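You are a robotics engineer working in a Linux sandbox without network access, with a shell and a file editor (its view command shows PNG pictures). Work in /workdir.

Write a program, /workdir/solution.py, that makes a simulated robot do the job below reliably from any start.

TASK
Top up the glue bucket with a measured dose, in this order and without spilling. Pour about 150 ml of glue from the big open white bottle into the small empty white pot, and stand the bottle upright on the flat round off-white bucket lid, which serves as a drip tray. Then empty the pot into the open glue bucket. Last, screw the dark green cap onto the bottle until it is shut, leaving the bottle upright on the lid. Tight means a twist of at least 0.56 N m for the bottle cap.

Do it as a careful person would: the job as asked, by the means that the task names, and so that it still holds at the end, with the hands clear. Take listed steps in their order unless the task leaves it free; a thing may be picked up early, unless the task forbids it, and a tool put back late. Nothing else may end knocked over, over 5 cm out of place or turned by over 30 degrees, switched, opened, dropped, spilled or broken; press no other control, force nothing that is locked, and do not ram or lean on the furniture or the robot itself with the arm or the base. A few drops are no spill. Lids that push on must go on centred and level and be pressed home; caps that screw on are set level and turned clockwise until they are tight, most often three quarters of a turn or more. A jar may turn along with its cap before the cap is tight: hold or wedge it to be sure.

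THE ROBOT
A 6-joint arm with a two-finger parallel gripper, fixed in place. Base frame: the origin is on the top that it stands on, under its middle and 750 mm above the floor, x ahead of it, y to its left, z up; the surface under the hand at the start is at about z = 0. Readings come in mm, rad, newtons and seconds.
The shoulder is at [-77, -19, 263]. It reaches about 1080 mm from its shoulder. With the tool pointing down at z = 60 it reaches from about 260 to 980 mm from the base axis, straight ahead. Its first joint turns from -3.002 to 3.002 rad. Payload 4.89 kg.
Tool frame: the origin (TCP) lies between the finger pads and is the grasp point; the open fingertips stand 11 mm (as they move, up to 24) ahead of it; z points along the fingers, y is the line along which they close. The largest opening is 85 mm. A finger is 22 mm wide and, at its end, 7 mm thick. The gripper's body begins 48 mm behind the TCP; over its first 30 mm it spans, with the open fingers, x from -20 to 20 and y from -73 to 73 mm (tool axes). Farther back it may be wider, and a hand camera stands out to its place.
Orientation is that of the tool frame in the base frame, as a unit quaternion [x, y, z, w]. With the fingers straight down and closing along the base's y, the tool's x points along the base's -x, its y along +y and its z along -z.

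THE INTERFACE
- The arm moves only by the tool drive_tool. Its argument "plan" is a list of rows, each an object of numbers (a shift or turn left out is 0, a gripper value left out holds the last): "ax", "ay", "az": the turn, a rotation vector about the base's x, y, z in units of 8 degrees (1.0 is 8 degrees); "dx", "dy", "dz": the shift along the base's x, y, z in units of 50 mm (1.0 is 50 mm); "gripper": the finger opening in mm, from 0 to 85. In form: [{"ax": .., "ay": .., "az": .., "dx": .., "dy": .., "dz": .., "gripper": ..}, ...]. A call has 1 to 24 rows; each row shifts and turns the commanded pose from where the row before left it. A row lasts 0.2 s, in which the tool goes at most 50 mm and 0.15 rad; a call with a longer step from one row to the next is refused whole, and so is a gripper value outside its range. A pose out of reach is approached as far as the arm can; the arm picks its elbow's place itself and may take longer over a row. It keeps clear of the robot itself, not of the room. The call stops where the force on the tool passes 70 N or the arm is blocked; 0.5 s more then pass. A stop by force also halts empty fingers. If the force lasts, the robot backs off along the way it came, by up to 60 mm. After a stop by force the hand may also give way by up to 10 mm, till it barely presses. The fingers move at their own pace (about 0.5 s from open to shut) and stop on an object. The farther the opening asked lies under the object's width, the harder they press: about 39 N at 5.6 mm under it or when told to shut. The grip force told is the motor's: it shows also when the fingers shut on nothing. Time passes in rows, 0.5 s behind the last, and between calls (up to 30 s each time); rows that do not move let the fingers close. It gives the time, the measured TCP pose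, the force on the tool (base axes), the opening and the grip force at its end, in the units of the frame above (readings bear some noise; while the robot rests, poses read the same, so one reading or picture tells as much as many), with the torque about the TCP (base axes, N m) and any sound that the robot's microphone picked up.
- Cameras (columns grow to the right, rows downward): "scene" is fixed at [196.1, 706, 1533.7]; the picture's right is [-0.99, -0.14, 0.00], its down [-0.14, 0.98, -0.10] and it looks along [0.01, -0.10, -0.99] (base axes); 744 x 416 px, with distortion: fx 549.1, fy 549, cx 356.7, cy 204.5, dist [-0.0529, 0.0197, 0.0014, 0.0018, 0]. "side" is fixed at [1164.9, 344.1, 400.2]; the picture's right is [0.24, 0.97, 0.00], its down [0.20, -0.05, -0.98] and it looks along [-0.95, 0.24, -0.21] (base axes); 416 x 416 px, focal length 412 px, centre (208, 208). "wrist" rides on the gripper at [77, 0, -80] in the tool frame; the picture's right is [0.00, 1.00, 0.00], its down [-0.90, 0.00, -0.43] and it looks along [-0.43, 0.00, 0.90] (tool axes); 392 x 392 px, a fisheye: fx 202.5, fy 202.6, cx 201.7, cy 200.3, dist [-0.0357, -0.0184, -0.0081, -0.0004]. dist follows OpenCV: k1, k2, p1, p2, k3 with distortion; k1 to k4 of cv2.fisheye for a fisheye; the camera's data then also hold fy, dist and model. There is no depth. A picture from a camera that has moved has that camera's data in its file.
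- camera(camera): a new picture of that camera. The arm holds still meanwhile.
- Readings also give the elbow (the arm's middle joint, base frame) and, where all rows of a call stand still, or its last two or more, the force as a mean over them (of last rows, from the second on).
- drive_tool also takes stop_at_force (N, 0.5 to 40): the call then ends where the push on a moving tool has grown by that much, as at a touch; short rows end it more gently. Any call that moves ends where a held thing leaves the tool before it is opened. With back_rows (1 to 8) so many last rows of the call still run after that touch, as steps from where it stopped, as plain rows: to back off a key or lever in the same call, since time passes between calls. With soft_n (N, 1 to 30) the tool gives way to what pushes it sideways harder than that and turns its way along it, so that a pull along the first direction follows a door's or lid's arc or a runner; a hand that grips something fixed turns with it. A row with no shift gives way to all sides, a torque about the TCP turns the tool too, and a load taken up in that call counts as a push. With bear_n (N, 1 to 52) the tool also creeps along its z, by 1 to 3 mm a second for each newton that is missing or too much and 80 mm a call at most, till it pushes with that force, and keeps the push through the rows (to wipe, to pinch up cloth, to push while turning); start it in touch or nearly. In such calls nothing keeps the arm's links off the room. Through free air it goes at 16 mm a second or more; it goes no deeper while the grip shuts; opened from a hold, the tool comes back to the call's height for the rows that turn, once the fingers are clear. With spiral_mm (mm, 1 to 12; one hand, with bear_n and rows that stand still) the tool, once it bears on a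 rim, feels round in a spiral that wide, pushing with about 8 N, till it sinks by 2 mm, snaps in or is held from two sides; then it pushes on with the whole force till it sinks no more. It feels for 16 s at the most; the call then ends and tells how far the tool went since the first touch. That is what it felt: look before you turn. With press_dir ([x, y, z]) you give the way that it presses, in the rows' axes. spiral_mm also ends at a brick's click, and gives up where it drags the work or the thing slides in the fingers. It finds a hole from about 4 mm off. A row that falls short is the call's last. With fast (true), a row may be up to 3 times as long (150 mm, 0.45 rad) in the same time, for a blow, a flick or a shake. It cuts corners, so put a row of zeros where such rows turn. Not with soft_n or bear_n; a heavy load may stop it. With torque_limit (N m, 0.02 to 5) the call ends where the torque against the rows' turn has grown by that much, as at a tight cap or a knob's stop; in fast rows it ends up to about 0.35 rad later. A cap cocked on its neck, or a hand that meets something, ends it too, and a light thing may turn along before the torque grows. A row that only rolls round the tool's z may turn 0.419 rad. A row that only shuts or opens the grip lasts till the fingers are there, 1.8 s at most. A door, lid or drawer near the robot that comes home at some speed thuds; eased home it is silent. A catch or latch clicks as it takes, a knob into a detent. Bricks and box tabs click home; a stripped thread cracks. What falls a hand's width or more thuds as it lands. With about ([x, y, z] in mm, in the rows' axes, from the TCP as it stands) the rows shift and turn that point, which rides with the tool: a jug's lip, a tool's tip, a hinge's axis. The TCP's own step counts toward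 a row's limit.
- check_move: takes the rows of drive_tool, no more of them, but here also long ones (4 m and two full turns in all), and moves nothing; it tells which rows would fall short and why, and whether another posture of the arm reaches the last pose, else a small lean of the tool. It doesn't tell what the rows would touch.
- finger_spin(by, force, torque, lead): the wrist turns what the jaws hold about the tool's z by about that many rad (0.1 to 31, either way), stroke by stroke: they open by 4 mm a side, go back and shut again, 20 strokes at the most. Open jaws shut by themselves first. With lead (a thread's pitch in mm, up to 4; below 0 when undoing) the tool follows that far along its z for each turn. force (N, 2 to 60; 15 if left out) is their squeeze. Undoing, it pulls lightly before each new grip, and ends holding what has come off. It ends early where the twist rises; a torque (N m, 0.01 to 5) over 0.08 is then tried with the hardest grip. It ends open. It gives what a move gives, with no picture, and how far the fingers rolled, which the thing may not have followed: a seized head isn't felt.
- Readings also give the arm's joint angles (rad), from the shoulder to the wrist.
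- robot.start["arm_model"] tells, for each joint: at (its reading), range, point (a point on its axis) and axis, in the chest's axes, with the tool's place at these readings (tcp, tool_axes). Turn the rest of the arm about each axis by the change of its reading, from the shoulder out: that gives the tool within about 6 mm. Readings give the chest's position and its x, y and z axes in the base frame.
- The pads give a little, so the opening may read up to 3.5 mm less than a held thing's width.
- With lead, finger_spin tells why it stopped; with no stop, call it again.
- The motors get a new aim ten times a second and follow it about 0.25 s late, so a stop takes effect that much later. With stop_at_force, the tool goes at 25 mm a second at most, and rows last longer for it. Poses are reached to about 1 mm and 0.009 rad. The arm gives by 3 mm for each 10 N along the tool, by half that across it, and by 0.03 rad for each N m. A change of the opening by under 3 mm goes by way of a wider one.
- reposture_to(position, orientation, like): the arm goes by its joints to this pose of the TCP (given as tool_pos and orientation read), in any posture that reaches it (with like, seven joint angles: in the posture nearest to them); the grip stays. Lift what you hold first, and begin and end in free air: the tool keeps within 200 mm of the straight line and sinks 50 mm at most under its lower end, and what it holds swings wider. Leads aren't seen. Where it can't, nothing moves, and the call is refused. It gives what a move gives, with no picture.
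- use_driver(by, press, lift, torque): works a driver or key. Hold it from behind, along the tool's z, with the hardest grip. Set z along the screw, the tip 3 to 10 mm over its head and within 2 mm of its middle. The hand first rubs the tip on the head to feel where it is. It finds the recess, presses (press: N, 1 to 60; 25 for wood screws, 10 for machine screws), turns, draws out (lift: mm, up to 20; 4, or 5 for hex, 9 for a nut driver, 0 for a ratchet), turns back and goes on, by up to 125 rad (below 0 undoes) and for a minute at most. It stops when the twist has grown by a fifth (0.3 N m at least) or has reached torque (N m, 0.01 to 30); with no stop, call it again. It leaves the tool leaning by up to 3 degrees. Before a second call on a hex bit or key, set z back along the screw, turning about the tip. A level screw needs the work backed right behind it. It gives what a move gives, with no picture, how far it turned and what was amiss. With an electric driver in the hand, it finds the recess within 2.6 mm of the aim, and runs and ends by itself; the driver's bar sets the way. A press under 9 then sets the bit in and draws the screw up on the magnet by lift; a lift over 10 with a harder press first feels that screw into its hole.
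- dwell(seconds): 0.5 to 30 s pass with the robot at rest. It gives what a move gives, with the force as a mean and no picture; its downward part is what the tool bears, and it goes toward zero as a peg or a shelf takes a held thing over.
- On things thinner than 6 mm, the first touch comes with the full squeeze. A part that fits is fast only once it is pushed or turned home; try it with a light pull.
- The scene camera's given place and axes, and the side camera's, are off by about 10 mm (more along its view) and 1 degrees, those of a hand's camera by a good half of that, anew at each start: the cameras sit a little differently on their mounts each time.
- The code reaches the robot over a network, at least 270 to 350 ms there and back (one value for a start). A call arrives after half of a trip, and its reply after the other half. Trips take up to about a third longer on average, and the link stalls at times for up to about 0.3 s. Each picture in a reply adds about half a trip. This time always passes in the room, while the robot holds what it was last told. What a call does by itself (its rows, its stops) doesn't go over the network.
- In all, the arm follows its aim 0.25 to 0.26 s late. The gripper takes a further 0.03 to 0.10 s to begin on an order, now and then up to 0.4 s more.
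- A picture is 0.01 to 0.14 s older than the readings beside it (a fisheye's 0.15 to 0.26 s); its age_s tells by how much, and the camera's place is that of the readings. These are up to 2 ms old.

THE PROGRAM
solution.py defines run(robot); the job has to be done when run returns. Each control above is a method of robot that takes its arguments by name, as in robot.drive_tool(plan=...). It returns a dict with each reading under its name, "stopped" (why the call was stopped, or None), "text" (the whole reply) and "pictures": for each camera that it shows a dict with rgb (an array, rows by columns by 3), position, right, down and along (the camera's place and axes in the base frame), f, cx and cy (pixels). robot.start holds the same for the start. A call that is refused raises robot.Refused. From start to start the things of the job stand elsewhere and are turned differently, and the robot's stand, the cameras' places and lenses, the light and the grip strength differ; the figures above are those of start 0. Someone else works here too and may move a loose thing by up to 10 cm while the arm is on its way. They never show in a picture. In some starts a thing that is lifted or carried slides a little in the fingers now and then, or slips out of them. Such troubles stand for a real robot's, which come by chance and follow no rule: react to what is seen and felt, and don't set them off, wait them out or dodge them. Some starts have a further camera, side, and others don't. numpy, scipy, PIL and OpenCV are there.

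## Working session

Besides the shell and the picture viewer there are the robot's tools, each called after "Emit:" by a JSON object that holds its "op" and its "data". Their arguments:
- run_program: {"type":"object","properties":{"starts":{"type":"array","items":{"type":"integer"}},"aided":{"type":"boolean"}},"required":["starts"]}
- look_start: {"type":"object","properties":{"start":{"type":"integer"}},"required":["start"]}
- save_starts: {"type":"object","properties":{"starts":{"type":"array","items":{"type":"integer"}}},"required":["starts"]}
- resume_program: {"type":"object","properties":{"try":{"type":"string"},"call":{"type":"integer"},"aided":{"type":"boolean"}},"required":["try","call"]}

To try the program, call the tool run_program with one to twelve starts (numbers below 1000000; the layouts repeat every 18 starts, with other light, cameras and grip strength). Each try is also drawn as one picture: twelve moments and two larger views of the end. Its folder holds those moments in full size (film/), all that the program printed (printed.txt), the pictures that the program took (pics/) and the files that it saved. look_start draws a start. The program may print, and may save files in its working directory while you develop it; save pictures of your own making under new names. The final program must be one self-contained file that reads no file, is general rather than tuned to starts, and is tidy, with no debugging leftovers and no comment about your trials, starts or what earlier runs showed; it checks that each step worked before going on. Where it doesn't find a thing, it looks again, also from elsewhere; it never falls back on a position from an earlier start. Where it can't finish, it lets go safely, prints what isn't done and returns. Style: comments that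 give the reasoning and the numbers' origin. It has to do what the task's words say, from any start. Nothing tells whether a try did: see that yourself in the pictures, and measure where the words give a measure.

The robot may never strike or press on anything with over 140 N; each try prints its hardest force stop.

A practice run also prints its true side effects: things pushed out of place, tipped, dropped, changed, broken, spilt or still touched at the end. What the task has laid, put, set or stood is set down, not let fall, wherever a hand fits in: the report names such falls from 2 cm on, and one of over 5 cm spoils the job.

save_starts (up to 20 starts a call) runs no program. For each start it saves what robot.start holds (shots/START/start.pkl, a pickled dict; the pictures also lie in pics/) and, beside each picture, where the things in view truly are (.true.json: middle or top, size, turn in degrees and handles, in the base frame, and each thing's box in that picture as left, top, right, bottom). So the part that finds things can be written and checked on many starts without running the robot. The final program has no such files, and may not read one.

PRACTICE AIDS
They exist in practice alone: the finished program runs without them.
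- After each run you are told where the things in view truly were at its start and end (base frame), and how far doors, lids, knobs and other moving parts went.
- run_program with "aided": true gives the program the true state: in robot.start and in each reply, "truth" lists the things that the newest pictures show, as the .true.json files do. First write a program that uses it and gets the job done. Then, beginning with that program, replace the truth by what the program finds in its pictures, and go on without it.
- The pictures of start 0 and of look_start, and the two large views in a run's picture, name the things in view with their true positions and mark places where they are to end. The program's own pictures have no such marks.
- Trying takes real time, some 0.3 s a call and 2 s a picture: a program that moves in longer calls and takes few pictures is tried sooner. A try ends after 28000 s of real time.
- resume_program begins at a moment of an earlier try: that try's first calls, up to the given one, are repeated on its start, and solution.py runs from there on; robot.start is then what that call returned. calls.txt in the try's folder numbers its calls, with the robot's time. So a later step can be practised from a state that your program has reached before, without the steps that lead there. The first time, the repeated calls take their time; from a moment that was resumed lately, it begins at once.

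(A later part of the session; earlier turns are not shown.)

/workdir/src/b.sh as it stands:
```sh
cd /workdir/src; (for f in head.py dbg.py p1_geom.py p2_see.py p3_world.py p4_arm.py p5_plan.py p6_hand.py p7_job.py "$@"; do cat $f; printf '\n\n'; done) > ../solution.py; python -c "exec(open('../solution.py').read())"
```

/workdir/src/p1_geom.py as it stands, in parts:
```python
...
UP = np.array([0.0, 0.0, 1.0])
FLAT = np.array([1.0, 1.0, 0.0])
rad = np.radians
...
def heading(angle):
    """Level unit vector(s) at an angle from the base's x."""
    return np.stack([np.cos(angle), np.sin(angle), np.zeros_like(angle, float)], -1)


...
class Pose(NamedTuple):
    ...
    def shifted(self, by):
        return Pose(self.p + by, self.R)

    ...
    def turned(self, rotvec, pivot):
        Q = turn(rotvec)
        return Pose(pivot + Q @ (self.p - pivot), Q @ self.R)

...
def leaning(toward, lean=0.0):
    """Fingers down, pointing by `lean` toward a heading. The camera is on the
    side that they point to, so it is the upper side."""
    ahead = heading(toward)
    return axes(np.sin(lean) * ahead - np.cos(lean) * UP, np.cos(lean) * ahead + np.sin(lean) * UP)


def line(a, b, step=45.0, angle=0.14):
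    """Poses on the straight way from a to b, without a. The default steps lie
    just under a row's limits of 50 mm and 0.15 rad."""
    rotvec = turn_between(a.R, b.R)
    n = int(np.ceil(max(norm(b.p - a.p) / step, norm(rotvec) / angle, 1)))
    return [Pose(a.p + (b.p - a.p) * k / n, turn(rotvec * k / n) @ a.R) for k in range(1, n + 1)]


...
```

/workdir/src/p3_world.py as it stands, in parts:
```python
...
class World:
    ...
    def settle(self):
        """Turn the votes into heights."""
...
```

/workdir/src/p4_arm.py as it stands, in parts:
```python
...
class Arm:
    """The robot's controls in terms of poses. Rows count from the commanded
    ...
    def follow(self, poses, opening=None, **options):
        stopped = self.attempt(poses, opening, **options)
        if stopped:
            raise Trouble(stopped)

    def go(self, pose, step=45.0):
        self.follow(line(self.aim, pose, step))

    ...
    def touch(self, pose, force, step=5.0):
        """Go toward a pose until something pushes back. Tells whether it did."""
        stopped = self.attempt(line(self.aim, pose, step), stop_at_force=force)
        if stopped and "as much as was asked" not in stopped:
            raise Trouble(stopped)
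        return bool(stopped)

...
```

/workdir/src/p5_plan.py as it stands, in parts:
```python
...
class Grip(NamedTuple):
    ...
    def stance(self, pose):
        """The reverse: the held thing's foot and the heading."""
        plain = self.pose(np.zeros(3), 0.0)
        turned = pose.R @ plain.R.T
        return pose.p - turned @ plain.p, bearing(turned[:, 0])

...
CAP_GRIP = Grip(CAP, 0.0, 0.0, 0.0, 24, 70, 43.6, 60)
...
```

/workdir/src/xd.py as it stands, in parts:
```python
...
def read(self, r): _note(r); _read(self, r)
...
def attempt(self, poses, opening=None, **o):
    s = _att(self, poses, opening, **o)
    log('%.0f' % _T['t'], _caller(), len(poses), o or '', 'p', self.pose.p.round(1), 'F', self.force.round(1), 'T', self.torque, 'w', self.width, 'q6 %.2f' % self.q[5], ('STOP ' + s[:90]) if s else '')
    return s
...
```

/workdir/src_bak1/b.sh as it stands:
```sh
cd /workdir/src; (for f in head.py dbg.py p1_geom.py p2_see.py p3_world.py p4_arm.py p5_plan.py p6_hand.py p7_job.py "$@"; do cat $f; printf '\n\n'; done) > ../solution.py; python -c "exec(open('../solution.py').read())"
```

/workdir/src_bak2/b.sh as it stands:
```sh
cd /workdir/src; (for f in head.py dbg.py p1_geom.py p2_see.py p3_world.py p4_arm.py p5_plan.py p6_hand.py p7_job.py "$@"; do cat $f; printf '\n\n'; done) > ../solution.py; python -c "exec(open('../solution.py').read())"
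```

```bash
cd /workdir; ls runs | tail -8; grep -n "put_cap_on\|screw_cap\|tighten\|Trouble\|measure\|push" runs/041_start5/printed.txt | cut -c1-220 | head -90
```

```text
038_start2
038_start20
039_start20
039_start38
040_start2
040_start20
041_start16
041_start5
148:# 238 travel_to<travel<put_cap_on 14  p [252.6 837.7 300.6] F [0.3 0.1 0.1] T [ 0.01 -0.01  0.03] w 70.0 q6 1.38 
149:# 239 glide<measure<put_cap_on 1  p [252.5 837.7 301. ] F [ 0.2  0.2 -0.2] T [ 0.   -0.01  0.01] w 70.0 q6 1.38 
151:# 245 glide<measure<put_cap_on 24  p [182.7 853.3 301.3] F [0.2 0.  0.8] T [ 0.    0.   -0.02] w 70.0 q6 -1.68 
169:# 268 carry<put_cap_on<close_bottle 21  p [182.9 848.9 301.7] F [-0.6  0.2  0.5] T [-0.01 -0.03  0.  ] w 43.9 q6 -1.69 
171:# 270 carry<put_cap_on<close_bottle 2  p [217.6 845.4 291.6] F [-0.4  1.6 -0.9] T [ 0.02 -0.01  0.01] w 43.9 q6 -1.73 
172:# 271 go<settle<put_cap_on 1  p [217.2 845.1 284. ] F [-0.8 -0.2 -0.1] T [0.02 0.02 0.02] w 43.9 q6 -1.73 
173:# 272 go<settle<put_cap_on 1  p [218.8 846.7 282.5] F [-0.1  0.  -0.6] T [ 0.03 -0.01 -0.03] w 43.9 q6 -1.73 
174:# 274 touch<put_cap_on<close_bottle 19 {'stop_at_force': 3} p [218.7 847.1 269.9] F [ 0.2 -0.6  0.3] T [-0.01  0.02 -0.03] w 43.9 q6 -1.73 STOP stopped in row 9: the force on the tool changed by as much as was asked;
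175:# 276 screw_cap<close_bottle 3 {'bear_n': 8} p [219.2 846.7 264.4] F [-0.4  0.   0.1] T [-0.03  0.03 -0.04] w 43.9 q6 -0.95 
176:# 277 screw_cap<close_bottle 3 {'bear_n': 8} p [219.7 846.6 260.5] F [-1.1 -1.2  6.7] T [-0.16 -0.26  0.01] w 43.7 q6 -0.16 
177:# 279 screw_cap<close_bottle 3 {'bear_n': 20} p [218.8 846.9 259.3] F [-1.3  0.6 19.3] T [-0.27 -0.14  0.06] w 43.7 q6 0.62 
178:# 280 screw_cap<close_bottle 3 {'bear_n': 20} p [219.2 847.1 258.7] F [-0.8 -0.8 19.3] T [-0.41 -0.05  0.04] w 43.7 q6 1.40 
179:# 282 screw_cap<close_bottle 3 {'bear_n': 20} p [218.9 847.  258.2] F [-0.5 -1.  19.1] T [-0.3   0.15  0.07] w 43.7 q6 2.18 
180:# 283 screw_cap<close_bottle 3 {'bear_n': 20} p [218.9 847.1 257.9] F [-2.  -1.4 19.7] T [-0.17  0.32  0.05] w 43.7 q6 2.96 
181:# 285 grip<grip<screw_cap 1  p [218.6 847.  256.9] F [-0.6 -0.3  0.5] T [0.   0.   0.01] w 70.5 q6 2.96 
182:# 288 screw_cap<close_bottle 12  p [219.3 846.9 246.9] F [-0.5 -0.3  0. ] T [0.   0.02 0.01] w 70.5 q6 -1.45 
183:# 290 grip<grip<screw_cap 1  p [219.4 847.1 247.4] F [-0.1  0.1  0.3] T [-0.01  0.01 -0.01] w 43.3 q6 -1.45 
184:# 291 screw_cap<close_bottle 3 {'bear_n': 20} p [219.5 847.5 246.9] F [ 0.  -0.9 17. ] T [-0.2  -0.04  0.2 ] w 43.3 q6 -0.68 
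185:# 293 grip<grip<screw_cap 1  p [219.4 847.4 246.6] F [0.2 0.1 0.3] T [0.03 0.01 0.01] w 70.4 q6 -0.68 
186:# 294 go<screw_cap<close_bottle 3  p [218.  846.5 285.8] F [-0.7  0.2  0.2] T [-0.01  0.02  0.  ] w 70.1 q6 -0.67 
187:# 296 glide<measure<tighten_cap 8  p [182.6 850.5 294.8] F [ 0.  -0.3  0.4] T [-0.03  0.    0.05] w 70.5 q6 -1.67 
189:# 303 glide<measure<tighten_cap 24  p [252.1 837.5 294.3] F [ 0.1 -0.7 -0.4] T [0.   0.03 0.02] w 70.5 q6 1.38 
191:# 305 grip<grip<tighten_cap 1  p [252.  837.5 294.2] F [-0.2  0.1 -0.1] T [-0.04  0.03  0.01] w 24.4 q6 1.38 
192:# 306 go<settle<tighten_cap 2  p [218.6 848.4 276.6] F [-0.2  0.  -0.4] T [0.02 0.01 0.02] w 24.4 q6 1.42 
193:# 308 go<settle<tighten_cap 1  p [220.3 848.1 287.3] F [-0.7 -0.5 -0.6] T [-0.01 -0.02  0.01] w 24.4 q6 1.41 
194:# 310 touch<tighten_cap<close_bottle 10 {'stop_at_force': 3} p [220.1 848.1 274.6] F [-0.4 -0.2  1.4] T [ 0.04 -0.03  0.02] w 24.4 q6 1.41 STOP stopped in row 9: the force on the tool changed by as much as was asked;
195:# 312 push<tighten_cap<close_bottle 6  p [220.2 848.5 274.2] F [-0.5 -0.7  9.8] T [-0.06  0.01  0.  ] w 24.4 q6 1.41 
196:# 315 push<tighten_cap<close_bottle 6  p [220.  849.1 273.7] F [-0.3 -1.8 20.1] T [-0.15  0.1   0.  ] w 24.6 q6 1.41 
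197:# 317 push<tighten_cap<close_bottle 6  p [220.1 848.4 273.6] F [-0.5 -1.7 29.3] T [-0.08  0.07  0.01] w 25.1 q6 1.41 
198:# 319 push<tighten_cap<close_bottle 6  p [220.3 848.4 273.4] F [-0.7 -1.8 39.5] T [-0.14  0.02  0.01] w 25.2 q6 1.41 
199:# 321 push<tighten_cap<close_bottle 6  p [220.4 848.6 273.2] F [-1.2 -3.4 49.6] T [-0.16  0.05  0.  ] w 26.1 q6 1.41 
200:# 323 push<tighten_cap<close_bottle 5  p [220.1 848.2 272.8] F [ 0.4 -3.5 56.6] T [-0.06  0.03  0.01] w 27.2 q6 1.41 STOP the arm fell short
201:# 324 tighten_cap<close_bottle 3  p [220.  848.3 273.2] F [ 1.9  1.2 39.1] T [ 0.05 -0.03 -0.02] w 25.8 q6 1.41 
202:# 326 go<tighten_cap<close_bottle 2  p [218.3 848.1 279.9] F [-0.3 -0.4  0.1] T [0.03 0.   0.01] w 23.2 q6 1.42 STOP stopped in row 2: the held thing left the tool; the commanded pose is now the measured one
203:Trouble: stopped in row 2: the held thing left the tool; the commanded pose is now the measured one.
206:# 328 glide<measure<tighten_cap 1  p [253.6 837.1 303.5] F [ 0.4 -0.2 -0.4] T [ 0.02 -0.02 -0.03] w 23.2 q6 1.37 
208:# 334 glide<measure<tighten_cap 24  p [183.5 850.  304.5] F [ 0.   0.  -0.3] T [ 0.   -0.05  0.03] w 23.2 q6 -1.68 
210:# 336 grip<grip<tighten_cap 1  p [183.6 850.  304.6] F [ 0.2 -0.1 -0. ] T [ 0.02  0.05 -0.02] w 23.2 q6 -1.68 
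211:# 337 go<settle<tighten_cap 2  p [219.1 849.6 286.5] F [-0.7  0.3  1.2] T [-0.01 -0.01 -0.03] w 23.2 q6 -1.72 
212:# 338 go<settle<tighten_cap 1  p [220.4 850.4 287.5] F [ 0.4  0.1 -1. ] T [-0.04  0.    0.04] w 23.2 q6 -1.73 
213:# 341 touch<tighten_cap<close_bottle 10 {'stop_at_force': 3} p [220.8 850.3 274.6] F [-0.5 -0.5 -0.7] T [ 0.03  0.   -0.03] w 23.2 q6 -1.73 STOP stopped in row 9: the force on the tool changed by as much as was asked
214:# 343 push<tighten_cap<close_bottle 6  p [220.9 850.6 274.2] F [-0.6 -0.6 10.2] T [-0.03  0.   -0.02] w 23.2 q6 -1.73 
215:# 345 push<tighten_cap<close_bottle 6  p [221.1 851.2 273.9] F [-0.7 -1.7 20.5] T [-0.12  0.06  0.01] w 23.6 q6 -1.73 
216:# 347 push<tighten_cap<close_bottle 6  p [220.9 850.3 273.7] F [-0.7 -0.3 28.3] T [-0.06  0.1   0.01] w 24.9 q6 -1.73 
217:# 349 push<tighten_cap<close_bottle 6  p [221.  850.3 273.4] F [-0.7 -2.  38.7] T [-0.04  0.12  0.01] w 25.8 q6 -1.73 
218:# 351 push<tighten_cap<close_bottle 6  p [221.  850.5 273.2] F [-1.4 -3.4 46.7] T [-0.09  0.1   0.  ] w 26.2 q6 -1.73 
219:# 353 push<tighten_cap<close_bottle 5  p [221.3 850.4 273. ] F [-1.9 -4.8 57.2] T [0.02 0.16 0.02] w 27.0 q6 -1.73 STOP the arm fell short
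220:# 354 tighten_cap<close_bottle 3  p [221.2 850.6 273.3] F [ 1.9  0.9 39.1] T [0.03 0.05 0.02] w 26.1 q6 -1.73 
221:# 356 go<tighten_cap<close_bottle 2  p [219.1 849.2 278.4] F [0.2 0.4 1.6] T [ 0.02 -0.02 -0.02] w 23.3 q6 -1.73 STOP stopped in row 2: the held thing left the tool; the commanded pose is now the measured one
222:Trouble: stopped in row 2: the held thing left the tool; the commanded pose is now the measured one.
225:# 358 glide<measure<tighten_cap 1  p [184.7 850.7 305.3] F [-0.1 -0.5 -0.5] T [0.02 0.06 0.04] w 23.3 q6 -1.69 
227:# 365 glide<measure<tighten_cap 24  p [254.8 837.7 304.8] F [-0.2 -0.3  0.1] T [ 0.01 -0.01 -0.04] w 23.3 q6 1.37 
229:# 367 grip<grip<tighten_cap 1  p [254.8 837.7 304.9] F [-0.  -0.2  0.1] T [ 0.01 -0.03 -0.04] w 23.3 q6 1.37 
230:# 368 go<settle<tighten_cap 2  p [221.7 852.2 286.7] F [ 0.1 -0.3  0.1] T [-0.01  0.    0.02] w 23.3 q6 1.41 
231:# 369 go<settle<tighten_cap 1  p [220.1 851.1 288.6] F [1.2 0.3 0.3] T [ 0.01  0.   -0.01] w 23.3 q6 1.41 
232:# 372 touch<tighten_cap<close_bottle 10 {'stop_at_force': 3} p [219.7 851.8 274.5] F [-0.1  0.8  1.2] T [0.   0.   0.01] w 23.3 q6 1.42 STOP stopped in row 9: the force on the tool changed by as much as was asked; th
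233:# 374 push<tighten_cap<close_bottle 6  p [219.8 851.8 274.1] F [-0.4 -0.2 10.1] T [-0.02  0.    0.01] w 23.3 q6 1.42 
234:# 376 push<tighten_cap<close_bottle 6  p [219.7 851.6 273.9] F [-0.3 -0.2 18.4] T [-0.06  0.    0.01] w 23.5 q6 1.42 
235:# 378 push<tighten_cap<close_bottle 6  p [219.9 851.5 273.7] F [-0.6 -1.7 28.2] T [-0.11 -0.02  0.  ] w 24.3 q6 1.41 
236:# 380 push<tighten_cap<close_bottle 6  p [220.  851.6 273.4] F [-1.4 -3.  38. ] T [-0.15  0.01  0.  ] w 25.4 q6 1.41 
237:# 382 push<tighten_cap<close_bottle 6  p [220.1 851.7 273.1] F [-1.5 -3.5 46.6] T [-0.1   0.   -0.04] w 26.5 q6 1.41 
238:# 384 push<tighten_cap<close_bottle 5  p [220.1 851.3 272.8] F [-1.5 -2.7 54.9] T [ 0.03 -0.02 -0.04] w 27.5 q6 1.41 STOP the arm fell short
239:# 385 tighten_cap<close_bottle 3  p [220.4 851.9 273.3] F [-1.4 -0.5 38.9] T [-0.03 -0.02 -0.03] w 26.1 q6 1.41 
240:# 387 go<tighten_cap<close_bottle 2  p [219.6 850.2 279.1] F [ 0.6 -0.4 -0.3] T [-0.02 -0.04  0.02] w 23.5 q6 1.41 STOP stopped in row 2: the held thing left the tool; the commanded pose is now the measured one
241:Trouble: stopped in row 2: the held thing left the tool; the commanded pose is now the measured one.
244:# 389 glide<measure<tighten_cap 1  p [254.5 837.7 305.2] F [-1.1  0.5  0.2] T [0.01 0.   0.02] w 23.5 q6 1.37 
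246:# 395 glide<measure<tighten_cap 24  p [183.7 850.  305.7] F [-0.7 -0.3 -0.8] T [ 0.02  0.02 -0.01] w 23.5 q6 -1.68 
248:# 397 grip<grip<tighten_cap 1  p [183.7 850.1 305.7] F [ 0.2 -0.5 -0.3] T [-0.04 -0.01  0.02] w 23.5 q6 -1.68 
249:# 398 go<settle<tighten_cap 3  p [221.6 853.3 288.7] F [-0.4  0.   0.1] T [-0.02 -0.01  0.02] w 23.5 q6 -1.72 
250:# 399 go<settle<tighten_cap 1  p [221.7 853.2 288. ] F [ 0.1 -1.   0.6] T [ 0.03 -0.01 -0.01] w 23.5 q6 -1.74 
251:# 402 touch<tighten_cap<close_bottle 10 {'stop_at_force': 3} p [221.1 852.6 274.4] F [-0.3 -0.2  0.1] T [0.02 0.02 0.  ] w 23.5 q6 -1.73 STOP stopped in row 9: the force on the tool changed by as much as was asked; t
252:# 404 push<tighten_cap<close_bottle 6  p [221.2 852.9 274.1] F [ 0.2 -0.9  9.9] T [-0.06  0.04  0.01] w 23.5 q6 -1.73 
253:# 406 push<tighten_cap<close_bottle 6  p [221.1 852.4 274. ] F [-0.5 -0.4 19.7] T [-0.12  0.02  0.  ] w 24.0 q6 -1.73 
254:# 408 push<tighten_cap<close_bottle 6  p [221.2 852.8 273.7] F [-1.1 -2.6 30. ] T [-0.14  0.06  0.01] w 25.0 q6 -1.73 
255:# 410 push<tighten_cap<close_bottle 6  p [221.1 852.5 273.4] F [ 0.7 -2.  38.1] T [-0.14  0.02  0.03] w 25.5 q6 -1.73 
256:# 412 push<tighten_cap<close_bottle 6  p [221.1 852.6 273.2] F [ 0.2 -3.4 48. ] T [-0.09  0.03 -0.02] w 27.0 q6 -1.73 
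257:# 414 push<tighten_cap<close_bottle 5  p [221.1 853.  273. ] F [-1.7 -5.2 56.1] T [-0.08  0.05 -0.01] w 27.1 q6 -1.73 STOP the arm fell short
258:# 415 tighten_cap<close_bottle 3  p [221.  852.7 273.5] F [ 2.6  1.9 37.3] T [ 0.05 -0.02  0.03] w 26.4 q6 -1.73 
259:# 417 go<tighten_cap<close_bottle 2  p [221.9 850.  279.1] F [-0.3 -0.9  0.2] T [0. 0. 0.] w 23.0 q6 -1.74 STOP stopped in row 2: the held thing left the tool; the commanded pose is now the measured one
260:Trouble: stopped in row 2: the held thing left the tool; the commanded pose is now the measured one.
263:# 419 glide<measure<tighten_cap 1  p [185.2 847.5 305.2] F [-0.8  0.2 -0.8] T [ 0.01 -0.03 -0.02] w 23.0 q6 -1.69 
265:# 426 glide<measure<tighten_cap 24  p [255.  837.5 305.1] F [-0.4  0.   0.6] T [-0.03  0.   -0.03] w 23.0 q6 1.37 
267:# 427 grip<grip<tighten_cap 1  p [254.8 837.5 305.3] F [ 0.2 -0.1  0.1] T [ 0.02 -0.02  0.02] w 23.0 q6 1.37 
268:# 429 go<settle<tighten_cap 3  p [222.3 854.9 287.9] F [0.1 1.6 0. ] T [-0.02 -0.01 -0.02] w 23.0 q6 1.41 
269:# 430 go<settle<tighten_cap 1  p [221.4 855.2 286.5] F [-0.3  0.1  0.4] T [-0.03  0.02  0.01] w 23.0 q6 1.41 
270:# 432 touch<tighten_cap<close_bottle 10 {'stop_at_force': 3} p [221.7 856.  274.6] F [0.9 0.5 0.8] T [ 0.02  0.02 -0.02] w 23.0 q6 1.42 STOP stopped in row 9: the force on the tool changed by as much as was asked; th
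271:# 434 push<tighten_cap<close_bottle 6  p [221.7 855.1 274.2] F [-0.1  0.9  9.5] T [0.01 0.02 0.02] w 23.7 q6 1.42 
272:# 436 push<tighten_cap<close_bottle 6  p [221.5 854.7 273.8] F [ 0.2  0.9 20. ] T [ 0.02 -0.01 -0.01] w 23.9 q6 1.42 
273:# 438 push<tighten_cap<close_bottle 6  p [221.3 854.7 273.6] F [ 0.9 -1.  30.4] T [-0.05  0.01 -0.01] w 24.8 q6 1.42 
274:# 440 push<tighten_cap<close_bottle 6  p [221.6 855.2 273.3] F [-1.1 -3.  38.6] T [-0.14  0.09  0.02] w 24.9 q6 1.42 
```

```bash
cd /workdir; grep -n -A60 "put_cap_on" runs/041_start16/printed.txt | cut -c1-220 | sed -n 1,75p; cat src/x7.py src/x6.py
```

```text
125:# 206 travel_to<travel<put_cap_on 14  p [510.  214.5 299.5] F [0.1 0.2 0.1] T [0.03 0.   0.03] w 70.4 q6 -1.77 
126:# 207 glide<measure<put_cap_on 1  p [510.7 214.3 299.4] F [ 0.1 -0.   0. ] T [-0.01  0.03  0.  ] w 70.4 q6 -1.77 
127-#      spot bottle fish [521.1 183.2   9. ] d [-1.5  1.8] sh 1.00 r 18.2 ok T[522.0, 182.0, 128.0] y50.0 t0
128:# 214 glide<measure<put_cap_on 24  p [535.3 147.  302.1] F [-0.3  0.1 -0.3] T [ 0.02  0.   -0.01] w 70.4 q6 1.23 
129-#      spot bottle fish [522.  181.3   9. ] d [-0.6 -0.1] sh 0.98 r 18.3 ok T[522.0, 182.0, 128.0] y50.0 t0
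130-# 221 travel_to<travel<approach 26  p [802.  -25.1 133. ] F [-0.3 -0.1  0.8] T [-0.01 -0.03  0.  ] w 70.4 q6 -1.64 
131-#      spot lid scene [520.1 180.5   0. ] d [-0.1  0.7] sh 1.00 r 101.2 ok T[520.0, 180.0, 4.0] y0.0 t0
132-#      spot bucket scene [530.8 477.8   0. ] d [-0.1 -0.3] sh 1.00 r 93.4 ok T[531.0, 477.0, 95.0] y8.0 t0
133-#      spot bottle scene [522.9 180.9   9. ] d [ 1.3 -1.4] sh 0.84 r 18.0 ok T[522.0, 182.0, 128.0] y50.0 t0
134-#      spot pot fish [647.5 -55.2   0. ] d [87.4  1.6] sh 0.31 r 54.3 no T[559.0, -57.0, 45.0] y105.0 t0
135-#      spot pot scene [560.2 -57.    0. ] d [ 0.1 -0.2] sh 1.00 r 53.4 ok T[559.0, -57.0, 45.0] y105.0 t0
136-#      spot cap fish [799.7 -25.7   0. ] d [-0.7 -0. ] sh 1.00 r 21.4 ok T[800.0, -28.0, 8.0] y-53.0 t0
137-# 225 go<settle<approach 3  p [801.4 -25.   78.3] F [ 0.1 -0.3 -0.7] T [0.01 0.04 0.01] w 70.4 q6 -1.64 
138-# 226 go<settle<approach 1  p [798.8 -25.6  79.3] F [ 0.2 -1.   0.4] T [0.06 0.   0.01] w 70.4 q6 -1.64 
139-#      spot cap fish [799.6 -25.5   0. ] d [-0.1  0.3] sh 0.87 r 21.7 ok T[800.0, -28.0, 8.0] y-53.0 t0
140-# 228 go<settle<approach 1  p [798.8 -25.4  79.3] F [0.6 0.2 0.1] T [-0.04  0.04  0.02] w 70.4 q6 -1.64 
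141-# 229 go<settle<approach 1  p [799.8 -25.6  79.2] F [ 0.8 -0.3 -0.2] T [ 0.01 -0.02  0.02] w 70.4 q6 -1.64 
142-# 232 touch<grasp<take 4 {'stop_at_force': 6} p [798.2 -26.4  24.9] F [ 0.  -0.2  0.7] T [ 0.01  0.01 -0.03] w 70.4 q6 -1.64 
143-# 233 go<settle<grasp 1  p [798.2 -26.4  25.1] F [-0.2  0.  -0.3] T [ 0.01  0.03 -0.02] w 70.4 q6 -1.64 
144-# 234 go<settle<grasp 1  p [799.9 -24.6  23.6] F [ 1.1  0.3 -0.9] T [0.02 0.   0.  ] w 70.4 q6 -1.63 
145-# 236 grip<grip<grasp 1  p [799.9 -24.6  23.9] F [ 0.  -0.   0.2] T [-0.03  0.03  0.  ] w 43.0 q6 -1.63 
146:# 244 carry<put_cap_on<close_bottle 29  p [509.5 215.5 301.3] F [-0.4 -0.6  0.8] T [-0.01 -0.01 -0.01] w 43.0 q6 -1.76 
147-#      spot bottle fish [521.  183.2   9. ] d [-0.6  0.9] sh 0.99 r 18.2 ok T[522.0, 182.0, 128.0] y50.0 t0
148:# 245 carry<put_cap_on<close_bottle 2  p [523.  183.6 288.1] F [-0.2 -0.1  0.1] T [-0.01  0.02  0.01] w 43.0 q6 -1.83 
149:# 246 go<settle<put_cap_on 1  p [523.2 183.8 281.3] F [-0.1 -0.1 -0.6] T [ 0.01 -0.03  0.  ] w 43.0 q6 -1.83 
150:# 248 go<settle<put_cap_on 1  p [521.  181.5 283.2] F [-0.3  0.2 -0.6] T [-0.04  0.   -0.01] w 43.0 q6 -1.85 
151:# 250 touch<put_cap_on<close_bottle 19 {'stop_at_force': 3} p [520.8 181.7 270.5] F [-1.2 -0.9  1. ] T [0.   0.01 0.  ] w 43.0 q6 -1.85 STOP stopped in row 9: the force on the tool changed by as much as was asked; th
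152-# 252 screw_cap<close_bottle 3 {'bear_n': 8} p [521.1 181.3 270.4] F [-2.4 -0.4  7.6] T [0.08 0.13 0.04] w 43.0 q6 -1.07 
153-# 253 screw_cap<close_bottle 3 {'bear_n': 8} p [521.  182.5 270. ] F [-1.4  0.   7. ] T [0.11 0.02 0.03] w 43.0 q6 -0.29 
154-# 255 screw_cap<close_bottle 3 {'bear_n': 20} p [522.2 183.3 269.5] F [-1.4  3.1 17.1] T [ 0.21 -0.13  0.07] w 43.0 q6 0.48 
155-# 256 screw_cap<close_bottle 3 {'bear_n': 20} p [522.5 183.1 269.6] F [-0.9  5.  19.9] T [ 0.18 -0.3   0.06] w 43.0 q6 1.27 
156-# 258 screw_cap<close_bottle 3 {'bear_n': 20} p [523.5 183.1 269.8] F [ 0.1  4.5 19.9] T [ 0.11 -0.39  0.09] w 43.0 q6 2.05 
157-# 259 screw_cap<close_bottle 3 {'bear_n': 20} p [524.6 182.6 269.8] F [ 4.9  3.5 21.7] T [-0.14 -0.43  0.11] w 43.0 q6 2.84 
158-# 261 grip<grip<screw_cap 1  p [524.6 182.4 269.6] F [-0.3 -0.   0.6] T [ 0.   -0.01  0.01] w 70.2 q6 2.84 
159-# 264 screw_cap<close_bottle 12  p [517.1 180.4 249.8] F [ 1.7 -0.1 -0.3] T [ 0.02 -0.02 -0.01] w 70.8 q6 -1.57 
160-# 266 grip<grip<screw_cap 1  p [517.7 180.8 251.5] F [ 2.3 -0.   3.4] T [ 0.   -0.21  0.  ] w 37.6 q6 -1.57 
161-# 268 grip<grip<screw_cap 1  p [517.9 180.9 251.6] F [0.3 0.2 0.2] T [-0.01 -0.01 -0.02] w 70.4 q6 -1.57 
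162-# 269 go<screw_cap<close_bottle 3  p [517.1 181.4 299.8] F [-0.1 -0.4  0. ] T [0.03 0.01 0.01] w 70.4 q6 -1.57 
163-Trouble: the cap has slipped.
164-#    truth {'bottle': 'T[527.0, 176.0, 128.0] y21.0 t0', 'pot': 'T[559.0, -57.0, 45.0] y105.0 t0', 'lid': 'T[520.0, 179.0, 4.0] y0.0 t0', 'bucket': 'T[531.0, 477.0, 95.0] y8.0 t0'}
165-#    truth {'bottle': 'T[527.0, 176.0, 128.0] y21.0 t0', 'pot': 'T[559.0, -57.0, 45.0] y105.0 t0', 'lid': 'T[520.0, 179.0, 4.0] y0.0 t0', 'bucket': 'T[531.0, 477.0, 95.0] y8.0 t0'}
166-# 272 travel_to<travel<take_cap_again 4  p [508.  214.4 304. ] F [-1.3 -0.9  0.5] T [ 0.02  0.02 -0.05] w 70.4 q6 -1.77 
167-Trouble: the cap isn't on the bottle.
168-#    truth {'bottle': 'T[527.0, 176.0, 128.0] y21.0 t0', 'pot': 'T[559.0, -57.0, 45.0] y105.0 t0', 'lid': 'T[520.0, 179.0, 4.0] y0.0 t0', 'bucket': 'T[531.0, 477.0, 95.0] y8.0 t0'}
169-#    truth {'bottle': 'T[527.0, 176.0, 128.0] y21.0 t0', 'pot': 'T[559.0, -57.0, 45.0] y105.0 t0', 'lid': 'T[520.0, 179.0, 4.0] y0.0 t0', 'bucket': 'T[531.0, 477.0, 95.0] y8.0 t0'}
170-#      spot cap fish [520.4 304.7   9. ] d [ -0.5 122.9] sh 0.46 r 21.2 ok 
171-# 281 travel_to<travel<approach 23  p [466.8 317.1 122.1] F [ 0.3 -0.5  0. ] T [0.   0.01 0.  ] w 70.4 q6 0.66 
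172-#      spot lid fish [524.3 176.    0. ] d [ 4.1 -3.7] sh 0.86 r 103.5 ok T[520.0, 179.0, 4.0] y0.0 t0
173-#      spot lid scene [519.9 179.8   0. ] d [-0.4  0.1] sh 1.00 r 101.2 ok T[520.0, 179.0, 4.0] y0.0 t0
174-#      spot bucket scene [530.7 477.8   0. ] d [-0.2 -0.3] sh 0.98 r 93.4 ok T[531.0, 477.0, 95.0] y8.0 t0
175-#      spot bottle scene [527.8 175.4   9. ] d [ 6.3 -6.9] sh 0.93 r 18.3 ok T[527.0, 176.0, 128.0] y21.0 t0
176-#      spot pot scene [560.2 -57.    0. ] d [ 0.1 -0.2] sh 1.00 r 53.4 ok T[559.0, -57.0, 45.0] y105.0 t0
177-Trouble: the bottle has been moved.
178-#    truth {'bottle': 'T[527.0, 176.0, 128.0] y21.0 t0', 'pot': 'T[559.0, -57.0, 45.0] y105.0 t0', 'lid': 'T[520.0, 179.0, 4.0] y0.0 t0', 'bucket': 'T[531.0, 477.0, 95.0] y8.0 t0'}
179-#    truth {'bottle': 'T[527.0, 176.0, 128.0] y21.0 t0', 'pot': 'T[559.0, -57.0, 45.0] y105.0 t0', 'lid': 'T[520.0, 179.0, 4.0] y0.0 t0', 'bucket': 'T[531.0, 477.0, 95.0] y8.0 t0'}
180-#      spot cap fish [440.7 375.2   0. ] d [-79.7  70.5] sh 0.32 r 23.1 no 
181-Looking for the cap from elsewhere.
182-# 288 travel_to<travel<seek 16  p [541.3 274.3 218.9] F [-0.5  0.2  0.2] T [ 0.    0.01 -0.01] w 85.2 q6 1.26 
183-#      spot cap fish [399.6 280.8   0. ] d [-120.8  -23.9] sh 0.43 r 21.2 no 
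184-#      spot cap scene [432.9 296.2   0. ] d [-87.4  -8.5] sh 0.49 r 19.1 no 
185-# 298 travel_to<travel<seek 30  p [498.7 332.2 212. ] F [-0.2  0.3 -0.1] T [ 0.04  0.02 -0.01] w 85.2 q6 -1.76 
186-#      spot cap fish [401.3 280.4   0. ] d [-119.1  -24.3] sh 0.46 r 22.2 no 
187-#      spot cap scene [392.4 379.5   0. ] d [-127.9   74.8] sh 0.50 r 22.4 no 
188-# 301 travel_to<travel<seek 5  p [501.3 334.6 305.7] F [ 0.  -0.3  0.4] T [0.02 0.01 0.01] w 85.2 q6 -1.75 
189-#      spot cap fish [497.2  33.6   0. ] d [ -23.2 -271. ] sh 0.34 r 20.9 no 
190-#      spot cap scene [364.7 407.5   0. ] d [-155.7  102.8] sh 0.52 r 16.5 no 
191-# 309 travel_to<travel<seek 25  p [539.8 275.6 306.9] F [ 0.1 -0.5 -0.2] T [ 0.02 -0.01  0.  ] w 85.2 q6 1.27 
192-#      spot cap fish [719.8 469.4   0. ] d [199.5 164.7] sh 0.44 r 19.5 no 
193-#      spot cap scene [433.6 329.4   0. ] d [-86.8  24.7] sh 0.49 r 24.5 no 
194-# 313 travel_to<travel<seek 4  p [540.1 274.7 416.4] F [ 0.4 -0.6 -0.2] T [ 0.02 -0.06 -0.04] w 85.2 q6 1.26 
195-#      spot cap fish [559.   23.2   0. ] d [  38.6 -281.4] sh 0.71 r 27.7 ok 
196-Trouble: no way to take and carry the cap.
197-#    truth {'bottle': 'T[527.0, 176.0, 128.0] y21.0 t0', 'pot': 'T[559.0, -57.0, 45.0] y105.0 t0', 'lid': 'T[520.0, 179.0, 4.0] y0.0 t0', 'bucket': 'T[531.0, 477.0, 95.0] y8.0 t0'}
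198-#    truth {'bottle': 'T[527.0, 176.0, 128.0] y21.0 t0', 'pot': 'T[559.0, -57.0, 45.0] y105.0 t0', 'lid': 'T[520.0, 179.0, 4.0] y0.0 t0', 'bucket': 'T[531.0, 477.0, 95.0] y8.0 t0'}
199-#      spot cap fish [558.4  22.7   0. ] d [-0.6 -0.6] sh 0.78 r 28.3 ok 
def run(robot):
    job = Job(robot); arm, world = job.arm, job.world
    def tr(n):
        r = robot.camera(camera='wrist'); x = [x for x in r['truth'] if x['name'].endswith(n)]
        if not x:
            r = robot.camera(camera='scene'); x = [x for x in r['truth'] if x['name'].endswith(n)]
        return (np.array(x[0]['centre']), x[0]['tilt']) if x else (None, None)
    def trav(pose, op=85):
        arm.aim = arm.pose; arm.follow(poses_of(joint_path([arm.q, solve([pose])[0]])), op)
    home = np.array([-50., 720, 0]); far = np.array([-50., 560, 0])
    trav(Pose(home + 400 * UP, leaning(0.3)))
    c, t = tr('cap')
    for op in (41.5, 0) * 7:
        if c is None or c[2] < 0 or 20 < t < 160: print('lost', c, t); break
        foot = c * FLAT; pose = CAP_GRIP.pose(foot, 0.3)
        arm.go(Pose(arm.aim.p * FLAT + max(arm.aim.p[2], 100) * UP, arm.aim.R)); arm.follow(line(arm.aim, pose.shifted(60 * UP)), 70); arm.settle(pose); arm.grip(op)
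        print('== grip', op, arm.width, 't', t)
        up = pose.shifted(19 * UP); a = CAP_GRIP.pose(far + 19 * UP, 1.2); b = a.shifted(250 * UP); h = CAP_GRIP.pose(home + 19 * UP, 0.3)
        for tag, poses in (('low', [up] + line(up, a, 31, 0.1)), ('up', line(a, b, 31)), ('down', line(b, a, 31)), ('back', line(a, h, 31, 0.1))):
            s = arm.attempt(poses); c, t = tr('cap')
            print('  ', tag, None if c is None else ((c - arm.pose.p) @ arm.pose.R).round(0), t, arm.width, s and (s[:20], arm.pose.p))
            if s or c is None or norm(c - arm.pose.p) > 30: break
        else:
            arm.touch(arm.aim.shifted(-24 * UP), 4, 3)
        arm.grip(70); arm.go(arm.aim.shifted(80 * UP)); c, t = tr('cap')
def run(robot):
    job = Job(robot); arm, world = job.arm, job.world
    def tr(tag):
        r = robot.camera(camera='wrist'); x = [x for x in r['truth'] if x['name'].endswith('bottle')]
        if not x: print(tag, 'unseen'); return 0
        x = x[0]; rel = (np.array(x['centre']) - arm.pose.p) @ arm.pose.R @ NECK_GRIP.pose(np.zeros(3), 0.0).R.T + 113.5 * UP
        print('%-6s' % tag, rel.round(1), 'tilt', x['tilt'], 'w', arm.width, 'F', arm.force.round(1), flush=True)
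        return -rel[2]
    job.survey(); bucket = world.places[BUCKET]; toward = bearing(plan_pour(world) - bucket)
    tips = 0
    for _ in range(5):
      try:
        (foot, _), poses = job.take([(NECK_GRIP, (bottle_over(bucket, toward), toward))]); tr('grasp')
        low = max(next(k for k, pose in enumerate(poses) if NECK_GRIP.stance(pose)[0][2] > 60) - 1, 1)
        job.carry(poses[:1]); tr('lift'); job.carry(poses[1:low]); tr('low'); arm.rest(20); tr('rest'); job.carry(poses[low:]); tr('high')
        hanging = NECK_GRIP.pose(foot, toward); arm.go(hanging, 15); d = tr('hang')
        while d < 13 and tips < 7:
            tips += 1
            arm.go(bottle_tipped(bucket, toward, [0])[0], 7)
            arm.follow(bottle_tipped(bucket, toward, np.linspace(0, 45, 13)[1:])); tr(' 45')
            arm.follow(bottle_tipped(bucket, toward, np.linspace(45, 78, 10)[1:])); tr(' 78')
            arm.follow(bottle_tipped(bucket, toward, np.linspace(78, 45, 10)[1:])); tr(' 45')
            arm.follow(bottle_tipped(bucket, toward, np.linspace(45, 0, 13)[1:])); arm.go(hanging, 7); d = tr('hang')
        job.back_out(); tr('back'); job.set_down()
        if tips >= 7: break
      except Trouble as t:
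        print('Trouble', t); tr('trouble'); job.let_go()
```

```bash
cd /workdir; grep -l "spiral" -r --include=*.py --include=calls.txt --include=printed.txt . | head -20; grep -h "spiral" -r --include=printed.txt . | cut -c1-400 | head -10; ls; ls dev
```

```text
dev
pics
runs
shots
solution.py
src
src_bak1
src_bak2
start0
zoom.py
e1.py
e10.py
e11.py
e12.py
e13.py
e14.py
e15.py
e2.py
e3.py
e4.py
e5.py
e6.py
e7.py
e8.py
e9.py
lib0.py
mont.py
ortho.py
t.py
vol.py
```

```bash
cd /workdir; grep -n "" runs/041_start16/calls.txt | awk -F: '{print}' | cut -c1-150 | sed -n '1,3p;120,190p' | grep -n -i "24[3-9]\.\|25[0-3]\.\|^1:" ; head -3 runs/041_start16/calls.txt | cut -c1-200
```

```text
1:1:1 4.7 s drive_tool
26:142:142 243.6 s drive_tool
27:143:143 243.9 s camera
28:144:144 245.4 s drive_tool
29:145:145 246.5 s drive_tool
30:146:146 247.5 s drive_tool
31:147:147 250.2 s drive_tool
32:148:148 251.6 s drive_tool
33:149:149 253.1 s drive_tool
1 4.7 s drive_tool
2 5.0 s camera
3 8.7 s drive_tool
```

```bash
cd /workdir/src; cat > xf.py <<'EOF'
def run(robot):
    arm = Arm(robot)
    base = Pose(np.array([521.0, 181.5, 279.0]), arm.pose.R)
    def tr():
        r = robot.camera(camera='wrist'); out = []
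        for x in r['truth']:
            if x['name'].endswith('cap') or x['name'].endswith('bottle'): out.append((x['centre'], x['tilt'], x['yaw']))
        return out
    for off in [(0,0),(3,0),(0,-4),(-3,0),(0,3),(3,-5),(-4,-4),(2,-2)]:
        pose = base.shifted(np.array([*off, 0.]))
        arm.settle(pose)
        arm.touch(pose.shifted(-30*UP), 3, 2)
        print('== off', off, 'touch', arm.pose.p, tr())
        r = robot.drive_tool(plan=[dict(dx=0)]*3, bear_n=10, spiral_mm=6); arm.read(r); arm.aim = arm.pose
        print('   ', r['stopped'], '|', r['text'][:500].replace('\n', ' '))
        print('   ', arm.pose.p, arm.force, arm.width, tr())
        arm.attempt(line(arm.aim, arm.aim.shifted(25*UP), 8)); arm.aim = arm.pose
EOF
bash b.sh xd.py xf.py
```

```text
(no output)
```

Emit:
{"op": "resume_program", "data": {"try": "041_start16", "call": 146, "aided": true}}

```text
start 16: the program ran to its end; ended at 444 s after 56 calls; force stops 0; side effects: glue bottle/cap is still touched; picture: runs/042_start16/film.png
truly, at the start (base frame, mm): glue refill bottle middle [707.0, 140.0, 119.0], turned 18.0 degrees; glue pot middle [559.0, -57.0, 45.0], turned 105.0 degrees; bucket lid middle [520.0, 180.0, 5.0], turned 0.0 degrees; glue bucket middle [531.0, 477.0, 95.0], turned 8.0 degrees
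truly, at the end (base frame, mm): glue refill bottle middle [525.0, 191.0, 128.0], turned 50.0 degrees; glue pot middle [559.0, -57.0, 45.0], turned 105.0 degrees; bucket lid middle [522.0, 184.0, 4.0], turned 0.0 degrees; glue bucket middle [531.0, 477.0, 95.0], turned 8.0 degrees; bottle cap middle [526.0, 184.0, 276.0], turned -22.0 degrees; foil scrap middle [554.0, 315.0, 3.0], turned 0.0 degrees; paper scrap middle [582.0, 342.0, 2.0], turned 0.0 degrees; empty sachet middle [398.0, 318.0, 5.0], its own corners [[420.0, 299.0, 0.0], [428.0, 324.0, 1.0], [379.0, 342.0, 4.0], [369.0, 308.0, 0.0]], 76% lying open; bucket handle middle [478.0, 470.0, 94.0], turned to -135.0 degrees (shut -135.0, open 135.0); paper scrap middle [717.0, 269.0, 2.0], turned 0.0 degrees; empty sachet middle [666.0, 352.0, 4.0], its own corners [[630.0, 338.0, 0.0], [670.0, 313.0, 3.0], [694.0, 360.0, 1.0], [661.0, 391.0, 0.0]], 95% lying open; wrapper scrap middle [415.0, 386.0, 3.0], turned 0.0 degrees; foam strip middle [306.0, 374.0, 14.0]
truly, parts that move: bucket handle turns from -135 (shut) to 135 (open) degrees: -135 at the start, -135 to -135 on the way, -135 at the end
1 -0.02  0.  ] w 43.3 q6 -1.84 
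# 396 go<settle 1  p [518.1 177.9 279.2] F [-0.3 -1.2  0.2] T [ 0.02 -0.03 -0.02] w 43.3 q6 -1.86 
# 397 go<settle 1  p [516.  176.9 279.1] F [0.2 0.7 0.3] T [-0.01 -0.02  0.03] w 43.3 q6 -1.85 
# 399 touch 15 {'stop_at_force': 3} p [516.7 176.8 270. ] F [ 0.6  1.1 -0.3] T [ 0.   -0.01  0.02] w 43.3 q6 -1.85 STOP stopped in row 6: the force on the tool changed by as much as was asked; the commanded pos
== off (-4, -4) touch [516.7 176.8 270. ] [([525.0, 190.0, 128.0], 0, 49.0), ([518.0, 174.0, 255.0], 2, -22.0)]
    None | time: 416.9 tool_pos: [517.9, 182.2, 270.3] orientation: [0.825, -0.565, 0.003, -0.006] force: [-2.7, -2.6, 9.3] mean force: [-0.11, -0.7, 8.01] ft_torque: [-0.04, -0.09, 0.01] grip_width: 43.3 finger_force: 35.2 joint angles: [0.101, 0.049, 0.0, 1.988, 2.047, 1.566, -1.84] elbow: [81.4, 6.5, 685.4] joints allow a turn about the tool's z of: [4.887, -1.222] the tool went since the first touch: [0.8, 5.5, 0.9] chest position: [-0.1, -0.0, 262.9] chest axes: [[1.0, 0.0, 0.0002], [0.0, 1.0, 0.0001]
    [517.9 182.2 270.3] [-0.11 -0.7   8.01] 43.3 [([528.0, 194.0, 129.0], 2, 50.0), ([519.0, 179.0, 255.0], 2, -22.0)]
# 419  4  p [517.  182.6 291.3] F [-0.6  0.5 -0.4] T [-0.02  0.01  0.01] w 43.3 q6 -1.84 
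# 420 go<settle 1  p [522.9 178.1 279.9] F [-0.5  0.3  0. ] T [0.01 0.01 0.  ] w 43.3 q6 -1.86 
# 421 go<settle 1  p [524.  180.6 278.6] F [-0.2  0.3  0. ] T [-0.03  0.02 -0.03] w 43.3 q6 -1.85 
# 423 touch 15 {'stop_at_force': 3} p [523.8 180.6 269.5] F [ 0.3 -0.4  0.8] T [0.03 0.   0.02] w 43.3 q6 -1.85 STOP stopped in row 7: the force on the tool changed by as much as was asked; the commanded pos
== off (2, -2) touch [523.8 180.6 269.5] [([525.0, 191.0, 128.0], 0, 50.0), ([525.0, 178.0, 254.0], 2, -22.0)]
    None | time: 441.4 tool_pos: [524.7, 186.3, 269.9] orientation: [0.828, -0.561, 0.001, -0.004] force: [-0.5, -1.9, 6.4] mean force: [0.29, -0.27, 7.91] ft_torque: [0.0, 0.03, 0.03] grip_width: 43.3 finger_force: 35.8 joint angles: [0.108, 0.07, 0.0, 1.965, 2.04, 1.566, -1.841] elbow: [86.0, 11.0, 689.4] joints allow a turn about the tool's z of: [4.887, -1.222] the tool went since the first touch: [0.6, 5.5, 0.7] chest position: [-0.1, -0.0, 262.9] chest axes: [[1.0, 0.0, 0.0001], [0.0, 1.0, 0.0001], [
    [524.7 186.3 269.9] [ 0.29 -0.27  7.91] 43.3 [([525.0, 194.0, 128.0], 1, 50.0), ([526.0, 183.0, 255.0], 2, -22.0)]
# 444  4  p [524.2 187.2 291.4] F [0.5 0.5 0.4] T [0.02 0.01 0.01] w 43.3 q6 -1.84
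```

```bash
cd /workdir; grep -v "^#" runs/042_start16/printed.txt | sed 's/orientation.*the tool went/ ... went/; s/chest.*//' | cut -c1-330
```

```text
== off (0, 0) touch [520.5 181.4 270.4] [([522.0, 182.0, 128.0], 0, 50.0), ([522.0, 179.0, 255.0], 1, -22.0)]
    None | time: 269.6 tool_pos: [516.4, 177.1, 269.5]  ... went since the first touch: [-4.2, -4.6, -0.4] 
    [516.4 177.1 269.5] [-0.75  0.03  7.87] 43.3 [([523.0, 182.0, 128.0], 0, 49.0), ([518.0, 174.0, 254.0], 2, -22.0)]
== off (3, 0) touch [523.6 181.1 270.4] [([523.0, 182.0, 128.0], 0, 49.0), ([525.0, 178.0, 255.0], 1, -22.0)]
    None | time: 294.3 tool_pos: [525.4, 187.0, 270.6]  ... went since the first touch: [1.7, 5.5, 0.5] 
    [525.4 187.  270.6] [-0.55 -0.54  8.03] 43.3 [([524.0, 186.0, 129.0], 1, 48.0), ([526.0, 184.0, 255.0], 1, -22.0)]
== off (0, -4) touch [521.  178.5 270.1] [([523.0, 184.0, 128.0], 0, 48.0), ([522.0, 176.0, 255.0], 2, -22.0)]
    None | time: 318.8 tool_pos: [521.0, 184.0, 271.1]  ... went since the first touch: [0.0, 5.5, 1.2] 
    [521.  184.  271.1] [-0.51 -0.56  8.09] 43.3 [([523.0, 191.0, 129.0], 2, 48.0), ([522.0, 181.0, 256.0], 2, -23.0)]
== off (-3, 0) touch [518.8 181.3 269.9] [([523.0, 186.0, 128.0], 0, 48.0), ([520.0, 178.0, 255.0], 2, -22.0)]
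    None | time: 343.3 tool_pos: [525.0, 180.0, 270.2]  ... went since the first touch: [5.5, -1.3, 0.6] 
    [525.  180.  270.2] [-0.25 -0.4   7.98] 43.3 [([527.0, 186.0, 128.0], 1, 48.0), ([526.0, 177.0, 255.0], 2, -22.0)]
== off (0, 3) touch [521.5 185.  269.6] [([524.0, 187.0, 128.0], 0, 49.0), ([523.0, 182.0, 255.0], 2, -22.0)]
    None | time: 367.9 tool_pos: [518.0, 188.8, 270.4]  ... went since the first touch: [-3.7, 3.8, 0.8] 
    [518.  188.8 270.4] [-0.34 -0.57  7.91] 43.3 [([524.0, 192.0, 129.0], 2, 49.0), ([520.0, 186.0, 255.0], 2, -22.0)]
== off (3, -5) touch [523.4 178.1 269.8] [([525.0, 189.0, 128.0], 0, 49.0), ([525.0, 175.0, 255.0], 2, -22.0)]
    None | time: 392.4 tool_pos: [524.5, 184.0, 269.8]  ... went since the first touch: [0.8, 5.9, 0.7] 
    [524.5 184.  269.8] [ 0.16 -0.31  7.96] 43.3 [([525.0, 192.0, 128.0], 1, 49.0), ([526.0, 181.0, 255.0], 2, -22.0)]
== off (-4, -4) touch [516.7 176.8 270. ] [([525.0, 190.0, 128.0], 0, 49.0), ([518.0, 174.0, 255.0], 2, -22.0)]
    None | time: 416.9 tool_pos: [517.9, 182.2, 270.3]  ... went since the first touch: [0.8, 5.5, 0.9] 
    [517.9 182.2 270.3] [-0.11 -0.7   8.01] 43.3 [([528.0, 194.0, 129.0], 2, 50.0), ([519.0, 179.0, 255.0], 2, -22.0)]
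== off (2, -2) touch [523.8 180.6 269.5] [([525.0, 191.0, 128.0], 0, 50.0), ([525.0, 178.0, 254.0], 2, -22.0)]
    None | time: 441.4 tool_pos: [524.7, 186.3, 269.9]  ... went since the first touch: [0.6, 5.5, 0.7] 
    [524.7 186.3 269.9] [ 0.29 -0.27  7.91] 43.3 [([525.0, 194.0, 128.0], 1, 50.0), ([526.0, 183.0, 255.0], 2, -22.0)]
```

```bash
cd /workdir/src; cat > xf.py <<'EOF'
def run(robot):
    arm = Arm(robot)
    toward = CAP_GRIP.stance(arm.pose)[1]
    R0 = leaning(toward)
    def tr():
        r = robot.camera(camera='wrist'); out = {}
        for x in r['truth']:
            if x['name'].endswith('cap') or x['name'].endswith('bottle'): out[x['name'][-3:]] = (np.array(x['centre']), x['tilt'], x['yaw'])
        return out
    d, s = heading(toward), heading(toward + np.pi / 2)
    for deg, off in [(20,(0,0)),(20,(3,0)),(20,(-3,0)),(20,(0,3)),(20,(2,-3)),(20,(-2,-3))]:
        t = tr(); inhand = (t['cap'][0] - arm.pose.p) * FLAT
        mouth = t['tle'][0] * FLAT + 247 * UP + off[0] * d + off[1] * s
        level = Pose(mouth - inhand + 24 * UP, R0)
        tilt = np.cross(UP, d) * rad(deg)
        tilted = level.turned(tilt, mouth).shifted(6 * d)
        arm.settle(tilted.shifted(16 * UP))
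        arm.touch(tilted.shifted(-14 * UP), 2.5, 2)
        high = arm.pose.p[2] - tilted.p[2]
        print('== off', deg, off, 'touch %.1f' % high, tr())
        hooked = tilted.shifted((high + 1) * UP - 10 * d)
        arm.follow(line(arm.aim, hooked, 2.5))
        print('   hooked', arm.force, tr())
        pivot = mouth + 15 * d - 6 * UP
        arm.follow([hooked.turned(-tilt * k / 8, pivot) for k in range(1, 9)])
        print('   level', arm.pose.p, arm.force, tr())
        arm.go(Pose(level.p * FLAT + arm.aim.p[2] * UP, R0), 2)
        arm.touch(level.shifted(-20 * UP), 3, 2)
        print('   SUNK %.1f' % (level.p[2] - arm.pose.p[2]), arm.force, tr())
        arm.attempt(line(arm.aim, level.shifted(20*UP), 6)); arm.aim = arm.pose
EOF
bash b.sh xd.py xf.py
```

```text
(no output)
```

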